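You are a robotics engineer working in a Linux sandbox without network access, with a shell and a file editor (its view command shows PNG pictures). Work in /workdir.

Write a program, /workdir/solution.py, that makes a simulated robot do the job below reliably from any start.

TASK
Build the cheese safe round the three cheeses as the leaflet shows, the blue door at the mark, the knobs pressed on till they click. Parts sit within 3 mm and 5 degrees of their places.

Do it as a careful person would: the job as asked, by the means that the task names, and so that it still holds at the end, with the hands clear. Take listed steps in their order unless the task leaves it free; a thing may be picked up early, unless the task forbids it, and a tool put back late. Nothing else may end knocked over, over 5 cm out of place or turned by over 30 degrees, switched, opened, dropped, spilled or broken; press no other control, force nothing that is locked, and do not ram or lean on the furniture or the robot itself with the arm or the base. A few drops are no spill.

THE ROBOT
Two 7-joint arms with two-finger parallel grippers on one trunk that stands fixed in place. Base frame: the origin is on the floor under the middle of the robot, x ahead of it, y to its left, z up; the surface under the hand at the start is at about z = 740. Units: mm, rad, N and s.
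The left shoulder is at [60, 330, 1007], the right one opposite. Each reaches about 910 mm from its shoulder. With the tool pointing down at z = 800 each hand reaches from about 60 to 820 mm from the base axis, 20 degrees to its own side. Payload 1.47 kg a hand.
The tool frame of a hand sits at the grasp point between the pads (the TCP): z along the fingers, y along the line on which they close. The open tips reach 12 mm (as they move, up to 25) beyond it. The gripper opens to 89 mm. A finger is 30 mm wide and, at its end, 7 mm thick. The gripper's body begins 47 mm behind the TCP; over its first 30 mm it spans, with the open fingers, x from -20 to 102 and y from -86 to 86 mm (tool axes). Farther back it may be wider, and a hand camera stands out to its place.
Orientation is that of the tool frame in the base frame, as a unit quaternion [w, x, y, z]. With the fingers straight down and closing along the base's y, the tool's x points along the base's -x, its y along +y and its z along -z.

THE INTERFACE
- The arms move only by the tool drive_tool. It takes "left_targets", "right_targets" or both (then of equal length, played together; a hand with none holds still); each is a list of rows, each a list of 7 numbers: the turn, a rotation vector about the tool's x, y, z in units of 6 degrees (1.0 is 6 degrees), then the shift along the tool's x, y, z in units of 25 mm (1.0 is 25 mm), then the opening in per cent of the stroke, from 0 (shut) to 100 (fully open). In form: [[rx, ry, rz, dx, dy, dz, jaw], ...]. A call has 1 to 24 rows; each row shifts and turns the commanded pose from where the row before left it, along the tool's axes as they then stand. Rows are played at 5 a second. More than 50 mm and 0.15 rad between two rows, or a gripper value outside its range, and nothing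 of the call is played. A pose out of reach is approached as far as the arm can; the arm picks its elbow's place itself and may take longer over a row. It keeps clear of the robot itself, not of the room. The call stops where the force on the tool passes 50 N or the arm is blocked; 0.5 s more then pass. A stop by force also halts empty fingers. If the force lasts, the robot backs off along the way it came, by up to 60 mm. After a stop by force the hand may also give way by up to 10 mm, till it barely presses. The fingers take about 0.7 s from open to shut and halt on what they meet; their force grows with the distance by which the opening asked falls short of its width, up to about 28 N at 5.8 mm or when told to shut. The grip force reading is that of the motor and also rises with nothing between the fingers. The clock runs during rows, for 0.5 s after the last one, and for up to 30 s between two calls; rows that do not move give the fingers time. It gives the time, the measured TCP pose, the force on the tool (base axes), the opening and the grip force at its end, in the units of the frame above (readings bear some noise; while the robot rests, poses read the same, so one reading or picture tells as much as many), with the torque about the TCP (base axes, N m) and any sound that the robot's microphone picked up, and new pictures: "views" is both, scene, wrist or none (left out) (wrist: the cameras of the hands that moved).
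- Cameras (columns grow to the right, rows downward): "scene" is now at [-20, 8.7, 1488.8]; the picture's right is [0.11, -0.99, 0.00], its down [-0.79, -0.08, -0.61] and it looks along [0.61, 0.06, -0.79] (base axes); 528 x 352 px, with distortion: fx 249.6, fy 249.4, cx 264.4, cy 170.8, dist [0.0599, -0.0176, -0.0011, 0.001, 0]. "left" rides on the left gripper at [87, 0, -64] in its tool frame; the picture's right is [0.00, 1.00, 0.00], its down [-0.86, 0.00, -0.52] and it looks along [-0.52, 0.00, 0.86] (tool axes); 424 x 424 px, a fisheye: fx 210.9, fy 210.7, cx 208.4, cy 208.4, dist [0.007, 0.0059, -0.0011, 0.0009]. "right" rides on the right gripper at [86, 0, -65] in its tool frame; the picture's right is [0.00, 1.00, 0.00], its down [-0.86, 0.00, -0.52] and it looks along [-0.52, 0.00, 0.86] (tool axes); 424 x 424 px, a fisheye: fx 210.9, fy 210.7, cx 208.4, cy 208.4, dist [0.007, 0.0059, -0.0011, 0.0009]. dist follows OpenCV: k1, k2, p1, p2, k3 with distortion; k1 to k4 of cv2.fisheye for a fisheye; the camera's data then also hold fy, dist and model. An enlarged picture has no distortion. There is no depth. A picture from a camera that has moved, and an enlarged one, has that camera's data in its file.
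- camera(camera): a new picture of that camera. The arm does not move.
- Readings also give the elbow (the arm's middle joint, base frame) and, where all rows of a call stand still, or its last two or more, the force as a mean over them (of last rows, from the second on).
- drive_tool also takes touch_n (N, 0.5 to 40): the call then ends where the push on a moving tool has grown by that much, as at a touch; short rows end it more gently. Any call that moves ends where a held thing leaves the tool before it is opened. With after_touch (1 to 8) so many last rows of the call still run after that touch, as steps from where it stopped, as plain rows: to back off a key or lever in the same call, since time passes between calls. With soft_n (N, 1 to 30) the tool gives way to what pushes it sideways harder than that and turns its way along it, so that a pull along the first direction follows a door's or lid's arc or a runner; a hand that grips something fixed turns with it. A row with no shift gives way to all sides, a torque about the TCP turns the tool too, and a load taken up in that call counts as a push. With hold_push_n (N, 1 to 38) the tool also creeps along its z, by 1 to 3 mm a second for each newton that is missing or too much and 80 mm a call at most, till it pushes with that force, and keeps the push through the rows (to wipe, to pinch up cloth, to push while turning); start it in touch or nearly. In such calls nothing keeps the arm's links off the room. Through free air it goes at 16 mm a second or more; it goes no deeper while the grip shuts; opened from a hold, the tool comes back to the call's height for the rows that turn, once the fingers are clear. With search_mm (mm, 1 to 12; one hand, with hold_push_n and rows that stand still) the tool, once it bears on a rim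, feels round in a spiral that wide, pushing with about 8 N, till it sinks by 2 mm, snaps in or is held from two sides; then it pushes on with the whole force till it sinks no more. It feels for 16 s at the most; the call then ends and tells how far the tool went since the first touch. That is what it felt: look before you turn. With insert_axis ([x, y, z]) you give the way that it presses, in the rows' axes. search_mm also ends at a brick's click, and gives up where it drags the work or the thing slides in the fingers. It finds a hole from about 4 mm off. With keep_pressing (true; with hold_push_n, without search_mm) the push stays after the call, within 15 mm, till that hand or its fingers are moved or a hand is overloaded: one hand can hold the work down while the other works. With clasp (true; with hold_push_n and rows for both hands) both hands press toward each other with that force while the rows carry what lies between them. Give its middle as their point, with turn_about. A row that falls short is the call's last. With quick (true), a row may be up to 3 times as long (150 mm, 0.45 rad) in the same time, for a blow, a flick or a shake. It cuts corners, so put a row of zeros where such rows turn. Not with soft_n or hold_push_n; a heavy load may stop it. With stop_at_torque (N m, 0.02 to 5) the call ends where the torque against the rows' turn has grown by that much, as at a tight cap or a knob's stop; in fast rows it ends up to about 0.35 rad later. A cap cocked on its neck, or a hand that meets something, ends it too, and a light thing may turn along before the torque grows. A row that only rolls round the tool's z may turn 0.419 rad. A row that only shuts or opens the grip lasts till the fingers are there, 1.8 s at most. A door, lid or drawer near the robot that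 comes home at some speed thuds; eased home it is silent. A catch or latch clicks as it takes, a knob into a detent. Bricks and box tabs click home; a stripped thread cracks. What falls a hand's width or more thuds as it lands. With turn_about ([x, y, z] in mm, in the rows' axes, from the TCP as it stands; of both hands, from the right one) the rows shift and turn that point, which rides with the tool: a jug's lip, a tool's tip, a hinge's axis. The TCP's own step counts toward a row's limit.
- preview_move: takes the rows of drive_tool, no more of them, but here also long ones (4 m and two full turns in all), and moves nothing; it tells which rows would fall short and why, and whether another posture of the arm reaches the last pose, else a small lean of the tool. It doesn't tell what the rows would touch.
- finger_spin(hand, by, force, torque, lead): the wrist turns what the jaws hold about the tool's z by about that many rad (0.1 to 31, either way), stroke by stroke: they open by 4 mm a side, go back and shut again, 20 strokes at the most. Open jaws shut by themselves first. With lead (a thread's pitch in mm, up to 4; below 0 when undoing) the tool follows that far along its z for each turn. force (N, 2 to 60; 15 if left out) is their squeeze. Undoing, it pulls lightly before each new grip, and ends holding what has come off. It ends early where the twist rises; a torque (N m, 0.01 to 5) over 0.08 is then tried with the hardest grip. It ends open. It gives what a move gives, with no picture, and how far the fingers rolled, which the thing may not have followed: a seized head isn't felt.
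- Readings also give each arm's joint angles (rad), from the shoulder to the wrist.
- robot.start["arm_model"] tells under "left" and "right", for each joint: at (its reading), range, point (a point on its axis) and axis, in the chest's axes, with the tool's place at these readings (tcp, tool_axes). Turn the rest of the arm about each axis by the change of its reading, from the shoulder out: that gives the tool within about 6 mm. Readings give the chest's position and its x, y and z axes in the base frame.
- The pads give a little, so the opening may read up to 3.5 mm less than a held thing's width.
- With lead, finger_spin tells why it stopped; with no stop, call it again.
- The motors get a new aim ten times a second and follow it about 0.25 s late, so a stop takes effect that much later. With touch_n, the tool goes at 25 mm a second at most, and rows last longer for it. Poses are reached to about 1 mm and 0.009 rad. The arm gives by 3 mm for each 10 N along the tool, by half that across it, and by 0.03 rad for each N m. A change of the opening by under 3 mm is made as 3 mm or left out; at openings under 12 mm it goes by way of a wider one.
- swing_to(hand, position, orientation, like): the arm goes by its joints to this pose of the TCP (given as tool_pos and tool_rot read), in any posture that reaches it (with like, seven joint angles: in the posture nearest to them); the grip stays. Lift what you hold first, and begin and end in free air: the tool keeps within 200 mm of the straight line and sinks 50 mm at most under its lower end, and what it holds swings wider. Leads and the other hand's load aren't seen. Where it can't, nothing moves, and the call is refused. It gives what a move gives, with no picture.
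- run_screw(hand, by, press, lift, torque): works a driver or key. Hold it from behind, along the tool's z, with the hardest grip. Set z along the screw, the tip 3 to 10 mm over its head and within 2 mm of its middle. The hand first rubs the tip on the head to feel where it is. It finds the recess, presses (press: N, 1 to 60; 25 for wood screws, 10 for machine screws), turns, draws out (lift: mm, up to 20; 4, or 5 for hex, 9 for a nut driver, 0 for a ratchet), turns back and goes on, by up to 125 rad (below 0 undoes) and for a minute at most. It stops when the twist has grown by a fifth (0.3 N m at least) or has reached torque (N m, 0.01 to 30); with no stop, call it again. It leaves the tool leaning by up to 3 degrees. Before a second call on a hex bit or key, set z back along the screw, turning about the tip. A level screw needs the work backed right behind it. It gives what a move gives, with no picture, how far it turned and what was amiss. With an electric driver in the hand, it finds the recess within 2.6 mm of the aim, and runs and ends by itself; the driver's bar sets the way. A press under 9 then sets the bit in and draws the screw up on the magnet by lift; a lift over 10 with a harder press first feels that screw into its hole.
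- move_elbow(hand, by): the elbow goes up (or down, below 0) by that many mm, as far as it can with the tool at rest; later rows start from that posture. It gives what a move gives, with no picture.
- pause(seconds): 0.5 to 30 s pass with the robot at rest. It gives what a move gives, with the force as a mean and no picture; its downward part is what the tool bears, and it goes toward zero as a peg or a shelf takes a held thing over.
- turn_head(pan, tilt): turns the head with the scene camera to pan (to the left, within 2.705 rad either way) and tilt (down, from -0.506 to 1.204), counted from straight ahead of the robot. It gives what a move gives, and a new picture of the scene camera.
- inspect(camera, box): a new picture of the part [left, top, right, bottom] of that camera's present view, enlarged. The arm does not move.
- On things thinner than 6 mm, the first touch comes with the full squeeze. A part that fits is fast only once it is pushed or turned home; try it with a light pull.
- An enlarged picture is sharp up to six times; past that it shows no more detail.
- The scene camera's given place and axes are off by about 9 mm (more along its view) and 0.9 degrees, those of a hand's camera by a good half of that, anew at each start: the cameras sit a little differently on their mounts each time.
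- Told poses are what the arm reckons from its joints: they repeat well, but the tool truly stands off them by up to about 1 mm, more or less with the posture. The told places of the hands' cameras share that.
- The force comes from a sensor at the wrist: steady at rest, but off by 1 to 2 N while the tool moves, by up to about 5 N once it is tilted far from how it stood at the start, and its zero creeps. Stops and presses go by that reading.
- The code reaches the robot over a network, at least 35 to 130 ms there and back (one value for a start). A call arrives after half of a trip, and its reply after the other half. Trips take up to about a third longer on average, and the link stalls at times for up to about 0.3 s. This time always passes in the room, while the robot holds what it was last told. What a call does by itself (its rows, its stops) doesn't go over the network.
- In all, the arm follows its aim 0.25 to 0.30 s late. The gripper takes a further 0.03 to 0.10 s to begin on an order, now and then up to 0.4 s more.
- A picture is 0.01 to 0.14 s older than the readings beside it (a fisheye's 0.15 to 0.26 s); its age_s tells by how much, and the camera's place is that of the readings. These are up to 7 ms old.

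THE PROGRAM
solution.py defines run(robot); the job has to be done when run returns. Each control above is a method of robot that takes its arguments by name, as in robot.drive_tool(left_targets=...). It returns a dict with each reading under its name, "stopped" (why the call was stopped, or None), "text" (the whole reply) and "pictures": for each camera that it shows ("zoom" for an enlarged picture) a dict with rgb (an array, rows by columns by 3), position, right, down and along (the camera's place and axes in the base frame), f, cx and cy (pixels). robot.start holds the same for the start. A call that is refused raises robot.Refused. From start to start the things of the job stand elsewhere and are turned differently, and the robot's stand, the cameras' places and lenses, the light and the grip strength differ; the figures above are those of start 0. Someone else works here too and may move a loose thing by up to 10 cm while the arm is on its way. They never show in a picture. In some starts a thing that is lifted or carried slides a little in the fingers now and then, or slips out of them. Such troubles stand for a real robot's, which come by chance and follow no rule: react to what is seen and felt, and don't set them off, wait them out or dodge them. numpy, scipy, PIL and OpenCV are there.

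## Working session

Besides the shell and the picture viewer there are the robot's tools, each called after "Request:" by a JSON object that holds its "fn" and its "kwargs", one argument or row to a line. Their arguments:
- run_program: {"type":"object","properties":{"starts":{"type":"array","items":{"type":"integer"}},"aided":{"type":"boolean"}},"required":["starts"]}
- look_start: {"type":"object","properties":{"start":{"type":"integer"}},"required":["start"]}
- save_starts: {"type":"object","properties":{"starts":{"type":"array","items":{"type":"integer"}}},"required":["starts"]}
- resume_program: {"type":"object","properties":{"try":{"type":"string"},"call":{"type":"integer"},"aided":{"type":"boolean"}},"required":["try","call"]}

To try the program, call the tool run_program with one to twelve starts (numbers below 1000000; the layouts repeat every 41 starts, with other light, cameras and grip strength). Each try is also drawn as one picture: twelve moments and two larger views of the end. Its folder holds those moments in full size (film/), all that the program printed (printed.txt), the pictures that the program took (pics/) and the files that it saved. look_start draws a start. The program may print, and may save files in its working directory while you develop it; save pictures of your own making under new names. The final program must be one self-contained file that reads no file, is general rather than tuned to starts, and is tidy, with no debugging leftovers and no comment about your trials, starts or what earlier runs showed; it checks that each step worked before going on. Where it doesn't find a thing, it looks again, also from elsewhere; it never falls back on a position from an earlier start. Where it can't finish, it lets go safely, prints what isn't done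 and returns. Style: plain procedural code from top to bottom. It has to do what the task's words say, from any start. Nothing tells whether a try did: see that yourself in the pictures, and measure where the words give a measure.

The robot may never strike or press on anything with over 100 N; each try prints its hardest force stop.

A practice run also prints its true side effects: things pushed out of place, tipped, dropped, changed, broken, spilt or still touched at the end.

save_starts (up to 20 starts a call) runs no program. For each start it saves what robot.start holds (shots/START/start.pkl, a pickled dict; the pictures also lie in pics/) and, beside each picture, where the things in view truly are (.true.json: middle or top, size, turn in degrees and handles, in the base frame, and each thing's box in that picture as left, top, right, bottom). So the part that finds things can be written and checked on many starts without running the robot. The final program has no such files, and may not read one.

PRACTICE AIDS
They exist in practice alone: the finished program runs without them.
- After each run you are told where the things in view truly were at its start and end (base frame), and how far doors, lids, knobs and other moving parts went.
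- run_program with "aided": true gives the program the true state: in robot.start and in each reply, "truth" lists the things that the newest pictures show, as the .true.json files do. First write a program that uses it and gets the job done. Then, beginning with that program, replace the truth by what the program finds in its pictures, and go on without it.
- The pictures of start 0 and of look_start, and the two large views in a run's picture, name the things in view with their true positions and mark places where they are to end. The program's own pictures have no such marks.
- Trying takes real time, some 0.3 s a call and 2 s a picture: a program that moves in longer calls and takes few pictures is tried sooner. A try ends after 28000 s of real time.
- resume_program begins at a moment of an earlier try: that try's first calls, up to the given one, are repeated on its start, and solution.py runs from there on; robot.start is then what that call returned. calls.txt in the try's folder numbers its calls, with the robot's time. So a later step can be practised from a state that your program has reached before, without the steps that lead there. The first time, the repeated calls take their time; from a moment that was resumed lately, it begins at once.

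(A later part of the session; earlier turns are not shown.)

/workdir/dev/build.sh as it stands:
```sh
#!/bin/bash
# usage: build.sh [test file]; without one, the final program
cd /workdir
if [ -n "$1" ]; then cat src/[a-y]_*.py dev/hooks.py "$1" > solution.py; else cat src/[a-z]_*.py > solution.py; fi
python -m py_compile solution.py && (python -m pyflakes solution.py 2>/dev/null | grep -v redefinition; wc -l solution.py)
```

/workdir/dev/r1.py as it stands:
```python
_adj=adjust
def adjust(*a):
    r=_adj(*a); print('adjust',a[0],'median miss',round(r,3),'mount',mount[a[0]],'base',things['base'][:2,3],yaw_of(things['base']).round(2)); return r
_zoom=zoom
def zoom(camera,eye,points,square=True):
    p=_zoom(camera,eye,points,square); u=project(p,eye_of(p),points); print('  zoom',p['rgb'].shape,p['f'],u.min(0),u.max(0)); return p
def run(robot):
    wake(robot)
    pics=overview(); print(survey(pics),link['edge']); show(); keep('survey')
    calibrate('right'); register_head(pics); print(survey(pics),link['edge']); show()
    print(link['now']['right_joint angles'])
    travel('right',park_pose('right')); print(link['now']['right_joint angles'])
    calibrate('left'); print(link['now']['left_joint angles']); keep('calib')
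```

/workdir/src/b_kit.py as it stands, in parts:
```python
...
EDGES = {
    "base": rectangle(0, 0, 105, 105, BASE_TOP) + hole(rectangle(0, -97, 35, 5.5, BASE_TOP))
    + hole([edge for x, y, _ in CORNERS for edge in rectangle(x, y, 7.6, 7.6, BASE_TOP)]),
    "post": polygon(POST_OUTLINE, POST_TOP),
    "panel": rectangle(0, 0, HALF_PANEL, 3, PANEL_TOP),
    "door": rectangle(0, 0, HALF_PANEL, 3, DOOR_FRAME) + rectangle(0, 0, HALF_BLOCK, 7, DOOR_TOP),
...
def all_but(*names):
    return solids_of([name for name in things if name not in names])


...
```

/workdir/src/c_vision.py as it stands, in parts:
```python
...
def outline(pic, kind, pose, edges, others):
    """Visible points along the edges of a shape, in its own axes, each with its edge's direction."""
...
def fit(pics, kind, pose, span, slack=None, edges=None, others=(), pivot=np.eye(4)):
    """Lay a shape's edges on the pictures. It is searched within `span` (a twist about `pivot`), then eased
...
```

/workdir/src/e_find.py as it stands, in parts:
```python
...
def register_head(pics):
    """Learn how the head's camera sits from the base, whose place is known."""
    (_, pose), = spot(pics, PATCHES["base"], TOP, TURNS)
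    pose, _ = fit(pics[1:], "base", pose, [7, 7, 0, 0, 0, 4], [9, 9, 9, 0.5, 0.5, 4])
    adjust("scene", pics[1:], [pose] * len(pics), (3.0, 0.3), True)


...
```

Request:
{"fn": "run_program", "kwargs": {
  "starts": [0]
}}

```text
start 0: the program crashed; ended at 25 s after 17 calls; force stops 0; side effects: none; picture: runs/010_start0/film.png
truly, at the start (base frame, mm): cheese safe base middle [722.0, -12.0, 757.0], turned 105.0 degrees; small round cheese middle [464.0, -150.0, 758.0], turned 167.0 degrees; small round cheese middle [502.0, -291.0, 758.0], turned -84.0 degrees; small round cheese middle [472.0, -370.0, 758.0], turned -168.0 degrees; grooved post middle [523.0, 276.0, 831.0], turned -91.0 degrees; grooved post middle [522.0, 216.0, 831.0], turned -91.0 degrees; grooved post middle [521.0, 156.0, 831.0], turned 89.0 degrees; grooved post middle [520.0, 96.0, 831.0], turned -1.0 degrees; gauze panel middle [688.0, 324.0, 810.0], turned -127.0 degrees; gauze panel middle [722.0, 299.0, 810.0], turned -127.0 degrees; gauze panel middle [755.0, 273.0, 810.0], turned -127.0 degrees; sliding door panel middle [790.0, 247.0, 829.0], turned -127.0 degrees; cheese safe roof middle [755.0, -371.0, 757.0], turned -164.0 degrees; post knob middle [538.0, -17.0, 750.0], turned 158.0 degrees; post knob middle [433.0, 140.0, 750.0], turned 163.0 degrees; post knob middle [539.0, -70.0, 750.0], turned 62.0 degrees
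truly, at the end (base frame, mm): cheese safe base middle [722.0, -12.0, 757.0], turned 105.0 degrees; small round cheese middle [464.0, -150.0, 758.0], turned 167.0 degrees; small round cheese middle [502.0, -291.0, 758.0], turned -84.0 degrees; small round cheese middle [472.0, -370.0, 758.0], turned -168.0 degrees; grooved post middle [523.0, 276.0, 831.0], turned -91.0 degrees; grooved post middle [522.0, 216.0, 831.0], turned -91.0 degrees; grooved post middle [521.0, 156.0, 831.0], turned 89.0 degrees; grooved post middle [520.0, 96.0, 831.0], turned -1.0 degrees; gauze panel middle [688.0, 324.0, 810.0], turned -127.0 degrees; gauze panel middle [722.0, 299.0, 810.0], turned -127.0 degrees; gauze panel middle [755.0, 273.0, 810.0], turned -127.0 degrees; sliding door panel middle [790.0, 247.0, 829.0], turned -127.0 degrees; cheese safe roof middle [755.0, -371.0, 757.0], turned -164.0 degrees; post knob middle [538.0, -17.0, 750.0], turned 158.0 degrees; post knob middle [433.0, 140.0, 750.0], turned 163.0 degrees; post knob middle [539.0, -70.0, 750.0], turned 62.0 degrees
] 105.0
  zoom (424, 424, 3) 257.6 [ 12.33 115.8 ] [366.88 397.83]
  [17] fit#4 base d[ 0.17 -0.37  2.96 -0.14 -0.09  0.94] share 1.00 at [720.07  -5.35 742.96] 104.9
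adjust right median miss 0.257 mount [ 0.93  4.21  5.69 -0.06 -0.13 -0.1 ] base [722.03 -12.05] 105.02
  [17] fit#5 base d[ 1.91 10.48 10.21 -0.6   0.55  0.21] share 1.00 at [727.37 -36.68 750.21] 104.2
Traceback (most recent call last):
  File "solution.py", line 803, in run
    calibrate('right'); register_head(pics); print(survey(pics),link['edge']); show()
                        ~~~~~~~~~~~~~^^^^^^
  File "solution.py", line 746, in register_head
    adjust("scene", pics[1:], [pose] * len(pics), (3.0, 0.3), True)
    ~~~~~~^^^^^^^^^^^^^^^^^^^^^^^^^^^^^^^^^^^^^^^^^^^^^^^^^^^^^^^^^
  File "solution.py", line 796, in adjust
    r=_adj(*a); print('adjust',a[0],'median miss',round(r,3),'mount',mount[a[0]],'base',things['base'][:2,3],yaw_of(things['base']).round(2)); return r
  File "solution.py", line 699, in adjust
    matches = [edge_matches(pic, pose, *outline(pic, "base", pose, EDGES["base"], all_but("base")), 2, True)
               ~~~~~~~~~~~~^^^^^^^^^^^^^^^^^^^^^^^^^^^^^^^^^^^^^^^^^^^^^^^^^^^^^^^^^^^^^^^^^^^^^^^^^^^^^^^^^
  File "solution.py", line 406, in edge_matches
    pixels, normals, contrast = edge_profiles(pic, pose, points, ways, reach, lit)
                                ~~~~~~~~~~~~~^^^^^^^^^^^^^^^^^^^^^^^^^^^^^^^^^^^^^
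  File "solution.py", line 391, in edge_profiles
    tone = sum(sample(pic["soft"], line + side * along[:, None]) for side in (-1.5, 0, 1.5)) / 360
           ~~~^^^^^^^^^^^^^^^^^^^^^^^^^^^^^^^^^^^^^^^^^^^^^^^^^^^^^^^^^^^^^^^^^^^^^^^^^^^^^^
  File "solution.py", line 391, in <genexpr>
    tone = sum(sample(pic["soft"], line + side * along[:, None]) for side in (-1.5, 0, 1.5)) / 360
               ~~~~~~^^^^^^^^^^^^^^^^^^^^^^^^^^^^^^^^^^^^^^^^^^^
  File "solution.py", line 289, in sample
    return cv2.remap(image, pixels[..., 0], pixels[..., 1], cv2.INTER_LINEAR, borderMode=cv2.BORDER_REPLICATE)
           ~~~~~~~~~^^^^^^^^^^^^^^^^^^^^^^^^^^^^^^^^^^^^^^^^^^^^^^^^^^^^^^^^^^^^^^^^^^^^^^^^^^^^^^^^^^^^^^^^^^
cv2.error: OpenCV(4.12.0) /io/opencv/modules/imgproc/src/imgwarp.cpp:1703: error: (-215:Assertion failed) !_map1.empty() in function 'remap'
```

```bash
cd /workdir; cut -c1-330 runs/010_start0/printed.txt | head -24; python - <<'EOF'
s=open('/workdir/src/e_find.py').read()
s=s.replace('''    pose, _ = fit(pics[1:], "base", pose, [7, 7, 0, 0, 0, 4], [9, 9, 9, 0.5, 0.5, 4])
    adjust("scene", pics[1:], [pose] * len(pics), (3.0, 0.3), True)''','''    tiles = [pic for pic in pics[1:] if len(outline(pic, "base", pose, EDGES["base"], [])[0]) > 40]
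    pose, _ = fit(tiles, "base", pose, [7, 7, 0, 0, 0, 4], [9, 9, 9, 0.5, 0.5, 4])
    adjust("scene", tiles, [pose] * len(tiles), (3.0, 0.3), True)''')
s=s.replace('''*outline(pic, "base", pose, EDGES["base"], all_but("base")), 2, True)''','''*outline(pic, "base", pose, EDGES["base"], []), 2, True)''')
open('/workdir/src/e_find.py','w').write(s)
EOF
dev/build.sh dev/r1.py
```

```text
  zoom (354, 528, 3) 744.9 [14.2  32.14] [517.43 315.88]
  zoom (354, 528, 3) 842.6 [16.22 17.01] [514.51 337.6 ]
  zoom (354, 528, 3) 750.8 [15.64 31.89] [516.28 317.23]
  zoom (354, 528, 3) 976.2 [17.56 41.08] [515.78 317.41]
  zoom (354, 528, 3) 1089.2 [19.31 24.79] [512.46 332.84]
  zoom (354, 528, 3) 983.4 [17.24 40.98] [513.39 318.86]
[] (np.float64(0.01), np.float64(413.0))
post rack 519.0,165.0,-92.0 | panel rack 750.0,261.0,-128.0 | post 1 522.1,254.9,-92.0 | post 2 520.0,195.0,-92.0 | post 3 518.0,135.0,-92.0 | post 4 515.9,75.1,-92.0 | panel 1 700.4,299.8,-128.0 | panel 2 733.5,273.9,-128.0 | panel 3 766.5,248.1,-128.0 | door 799.6,222.2,-128.0 | base 738.0,-36.0,104.0 | roof 768.0,-402.0,-164.
== survey: call 9 t=8.2 real 20
  zoom (424, 424, 3) 246.8 [72.31 51.19] [394.74 403.72]
  [11] fit#1 base d[-1.89 -0.58  2.46  0.22  0.05  1.05] share 0.98 at [726.02 -17.69 742.46] 105.0
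  zoom (424, 424, 3) 140.8 [17.74 46.52] [254.95 301.25]
  [13] fit#2 base d[-2.25 -0.64  2.46  0.21  0.24  1.11] share 0.95 at [729.18 -11.73 742.46] 105.1
  zoom (424, 424, 3) 98.8 [127.75 -17.09] [289.28 216.66]
  [15] fit#3 base d[-0.51  1.61  3.92  0.07  0.17  1.  ] share 0.98 at [726.75  -7.61 743.92] 105.0
  zoom (424, 424, 3) 257.6 [ 12.33 115.8 ] [366.88 397.83]
  [17] fit#4 base d[ 0.17 -0.37  2.96 -0.14 -0.09  0.94] share 1.00 at [720.07  -5.35 742.96] 104.9
adjust right median miss 0.257 mount [ 0.93  4.21  5.69 -0.06 -0.13 -0.1 ] base [722.03 -12.05] 105.02
  [17] fit#5 base d[ 1.91 10.48 10.21 -0.6   0.55  0.21] share 1.00 at [727.37 -36.68 750.21] 104.2
Traceback (most recent call last):
807 solution.py
```

Request:
{"fn": "run_program", "kwargs": {
  "starts": [0]
}}

```text
start 0: the program ran to its end; ended at 51 s after 28 calls; force stops 0; side effects: none; picture: runs/011_start0/film.png
truly, at the start (base frame, mm): cheese safe base middle [722.0, -12.0, 757.0], turned 105.0 degrees; small round cheese middle [464.0, -150.0, 758.0], turned 167.0 degrees; small round cheese middle [502.0, -291.0, 758.0], turned -84.0 degrees; small round cheese middle [472.0, -370.0, 758.0], turned -168.0 degrees; grooved post middle [523.0, 276.0, 831.0], turned -91.0 degrees; grooved post middle [522.0, 216.0, 831.0], turned -91.0 degrees; grooved post middle [521.0, 156.0, 831.0], turned 89.0 degrees; grooved post middle [520.0, 96.0, 831.0], turned -1.0 degrees; gauze panel middle [688.0, 324.0, 810.0], turned -127.0 degrees; gauze panel middle [722.0, 299.0, 810.0], turned -127.0 degrees; gauze panel middle [755.0, 273.0, 810.0], turned -127.0 degrees; sliding door panel middle [790.0, 247.0, 829.0], turned -127.0 degrees; cheese safe roof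 middle [755.0, -371.0, 757.0], turned -164.0 degrees; post knob middle [538.0, -17.0, 750.0], turned 158.0 degrees; post knob middle [433.0, 140.0, 750.0], turned 163.0 degrees; post knob middle [539.0, -70.0, 750.0], turned 62.0 degrees
truly, at the end (base frame, mm): cheese safe base middle [722.0, -12.0, 757.0], turned 105.0 degrees; small round cheese middle [464.0, -150.0, 758.0], turned 167.0 degrees; small round cheese middle [502.0, -291.0, 758.0], turned -84.0 degrees; small round cheese middle [472.0, -370.0, 758.0], turned -168.0 degrees; grooved post middle [523.0, 276.0, 831.0], turned -91.0 degrees; grooved post middle [522.0, 216.0, 831.0], turned -91.0 degrees; grooved post middle [521.0, 156.0, 831.0], turned 89.0 degrees; grooved post middle [520.0, 96.0, 831.0], turned -1.0 degrees; gauze panel middle [688.0, 324.0, 810.0], turned -127.0 degrees; gauze panel middle [722.0, 299.0, 810.0], turned -127.0 degrees; gauze panel middle [755.0, 273.0, 810.0], turned -127.0 degrees; sliding door panel middle [790.0, 247.0, 829.0], turned -127.0 degrees; cheese safe roof middle [755.0, -371.0, 757.0], turned -164.0 degrees; post knob middle [538.0, -17.0, 750.0], turned 158.0 degrees; post knob middle [433.0, 140.0, 750.0], turned 163.0 degrees; post knob middle [539.0, -70.0, 750.0], turned 62.0 degrees
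0,0.0
== survey: call 9 t=8.2 real 18
  zoom (424, 424, 3) 244.9 [70.81 51.33] [394.57 403.21]
  [11] fit#1 base d[-3.6  -0.7   2.8   0.26  0.15  0.98] share 0.97 at [726.55 -19.32 742.8 ] 105.0
  zoom (424, 424, 3) 140.3 [19.56 48.93] [253.85 300.62]
  [13] fit#2 base d[0.21 1.22 4.28 0.15 0.25 1.22] share 0.95 at [730.31 -11.41 744.28] 105.2
  zoom (424, 424, 3) 98.8 [128.69 -15.59] [290.53 217.01]
  [15] fit#3 base d[-2.24 -0.82  4.16  0.06  0.17  1.01] share 0.98 at [727.65  -8.38 744.16] 105.0
  zoom (424, 424, 3) 256.0 [ 12.16 119.57] [363.13 400.24]
  [17] fit#4 base d[-1.63  0.89  3.41 -0.15 -0.04  0.91] share 1.00 at [720.18  -5.18 743.41] 104.9
adjust right median miss 0.296 mount [ 2.51  4.56  6.4  -0.1  -0.56  0.34] base [722.65 -13.31] 104.41
  [17] fit#5 base d[ 1.91 10.48 10.21 -0.6   0.54  0.21] share 1.00 at [727.37 -36.68 750.21] 104.2
adjust scene median miss 0.106 mount [-15.22  -2.76   3.57  -0.71  -0.45   0.11] base [722.65 -13.31] 104.41
[] (np.float64(0.007692307692307693), np.float64(404.0))
post rack 510.0,183.0,-92.0 | panel rack 738.0,282.0,-128.0 | post 1 513.1,272.9,-92.0 | post 2 511.0,213.0,-92.0 | post 3 509.0,153.0,-92.0 | post 4 506.9,93.1,-92.0 | panel 1 688.4,320.8,-128.0 | panel 2 721.5,294.9,-128.0 | panel 3 754.5,269.1,-128.0 | door 787.6,243.2,-128.0 | base 723.0,-12.0,104.0 | roof 750.0,-375.0,-164.0 | leaflet 892.0,41.0,-93.0 | cheese 1 462.0,-147.0,0.0 | cheese 2 501.0,-291.0,0.0 | cheese 3 468.0,-372.0,0.0 | knob 1 435.0,141.0,0.0 | knob 2 552.0,-192.0,0.0 | knob 3 540.0,-69.0,0.0 | knob 4 540.0,-18.0,0.0
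[0.099, 0.955, 0.922, 0.771, -0.71, 1.646, -1.157]
[-1.396, -0.74, 0.492, 2.189, 0.325, 1.628, 0.571]
  zoom (424, 424, 3) 155.2 [161.23 121.47] [388.89 370.07]
  [22] fit#6 base d[-0.66 -4.01 -3.83  0.4   0.56  0.94] share 1.00 at [717.05 -21.67 736.17] 104.9
  zoom (424, 424, 3) 134.8 [ 50.23 -25.12] [278.56 293.82]
  [24] fit#7 base d[ 0.01 -2.16 -1.69 -0.36  0.49  0.8 ] share 1.00 at [727.15 -19.14 738.31] 104.8
  zoom (424, 424, 3) 135.8 [142.12 -25.99] [372.   291.87]
  [26] fit#8 base d[ 1.07 -0.2  -0.94 -0.5   0.32  0.78] share 0.97 at [732.09 -13.05 739.06] 104.8
  zoom (424, 424, 3) 154.9 [ 34.41 110.86] [262.04 369.17]
  [28] fit#9 base d[-1.32 -1.62 -2.08 -0.36 -0.33  0.72] share 0.99 at [726.98  -2.94 737.92] 104.7
adjust left median miss 0.166 mount [-0.04  5.23  1.29 -1.06  0.28 -0.95] base [720.95 -10.15] 105.75
[0.499, 0.798, -0.058, 0.833, 0.042, 1.513, 1.379]
== calib: call 28 t=51.1 real 74
```

```bash
cd /workdir; grep -v zoom runs/011_start0/printed.txt | cut -c1-560
```

```text
[] (np.float64(0.01), np.float64(413.0))
post rack 519.0,165.0,-92.0 | panel rack 750.0,261.0,-128.0 | post 1 522.1,254.9,-92.0 | post 2 520.0,195.0,-92.0 | post 3 518.0,135.0,-92.0 | post 4 515.9,75.1,-92.0 | panel 1 700.4,299.8,-128.0 | panel 2 733.5,273.9,-128.0 | panel 3 766.5,248.1,-128.0 | door 799.6,222.2,-128.0 | base 738.0,-36.0,104.0 | roof 768.0,-402.0,-164.0 | leaflet 913.0,17.0,-93.0 | cheese 1 471.0,-171.0,0.0 | cheese 2 510.0,-318.0,0.0 | cheese 3 477.0,-399.0,0.0 | knob 1 564.0,-216.0,0.0 | knob 2 549.0,-39.0,0.0 | knob 3 444.0,120.0,0.0 | knob 4 549.0,-93.0,0.0
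== survey: call 9 t=8.2 real 18
  [11] fit#1 base d[-3.6  -0.7   2.8   0.26  0.15  0.98] share 0.97 at [726.55 -19.32 742.8 ] 105.0
  [13] fit#2 base d[0.21 1.22 4.28 0.15 0.25 1.22] share 0.95 at [730.31 -11.41 744.28] 105.2
  [15] fit#3 base d[-2.24 -0.82  4.16  0.06  0.17  1.01] share 0.98 at [727.65  -8.38 744.16] 105.0
  [17] fit#4 base d[-1.63  0.89  3.41 -0.15 -0.04  0.91] share 1.00 at [720.18  -5.18 743.41] 104.9
adjust right median miss 0.296 mount [ 2.51  4.56  6.4  -0.1  -0.56  0.34] base [722.65 -13.31] 104.41
  [17] fit#5 base d[ 1.91 10.48 10.21 -0.6   0.54  0.21] share 1.00 at [727.37 -36.68 750.21] 104.2
adjust scene median miss 0.106 mount [-15.22  -2.76   3.57  -0.71  -0.45   0.11] base [722.65 -13.31] 104.41
[] (np.float64(0.007692307692307693), np.float64(404.0))
post rack 510.0,183.0,-92.0 | panel rack 738.0,282.0,-128.0 | post 1 513.1,272.9,-92.0 | post 2 511.0,213.0,-92.0 | post 3 509.0,153.0,-92.0 | post 4 506.9,93.1,-92.0 | panel 1 688.4,320.8,-128.0 | panel 2 721.5,294.9,-128.0 | panel 3 754.5,269.1,-128.0 | door 787.6,243.2,-128.0 | base 723.0,-12.0,104.0 | roof 750.0,-375.0,-164.0 | leaflet 892.0,41.0,-93.0 | cheese 1 462.0,-147.0,0.0 | cheese 2 501.0,-291.0,0.0 | cheese 3 468.0,-372.0,0.0 | knob 1 435.0,141.0,0.0 | knob 2 552.0,-192.0,0.0 | knob 3 540.0,-69.0,0.0 | knob 4 540.0,-18.0,0.0
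[0.099, 0.955, 0.922, 0.771, -0.71, 1.646, -1.157]
[-1.396, -0.74, 0.492, 2.189, 0.325, 1.628, 0.571]
  [22] fit#6 base d[-0.66 -4.01 -3.83  0.4   0.56  0.94] share 1.00 at [717.05 -21.67 736.17] 104.9
  [24] fit#7 base d[ 0.01 -2.16 -1.69 -0.36  0.49  0.8 ] share 1.00 at [727.15 -19.14 738.31] 104.8
  [26] fit#8 base d[ 1.07 -0.2  -0.94 -0.5   0.32  0.78] share 0.97 at [732.09 -13.05 739.06] 104.8
  [28] fit#9 base d[-1.32 -1.62 -2.08 -0.36 -0.33  0.72] share 0.99 at [726.98  -2.94 737.92] 104.7
adjust left median miss 0.166 mount [-0.04  5.23  1.29 -1.06  0.28 -0.95] base [720.95 -10.15] 105.75
[0.499, 0.798, -0.058, 0.833, 0.042, 1.513, 1.379]
== calib: call 28 t=51.1 real 74
```

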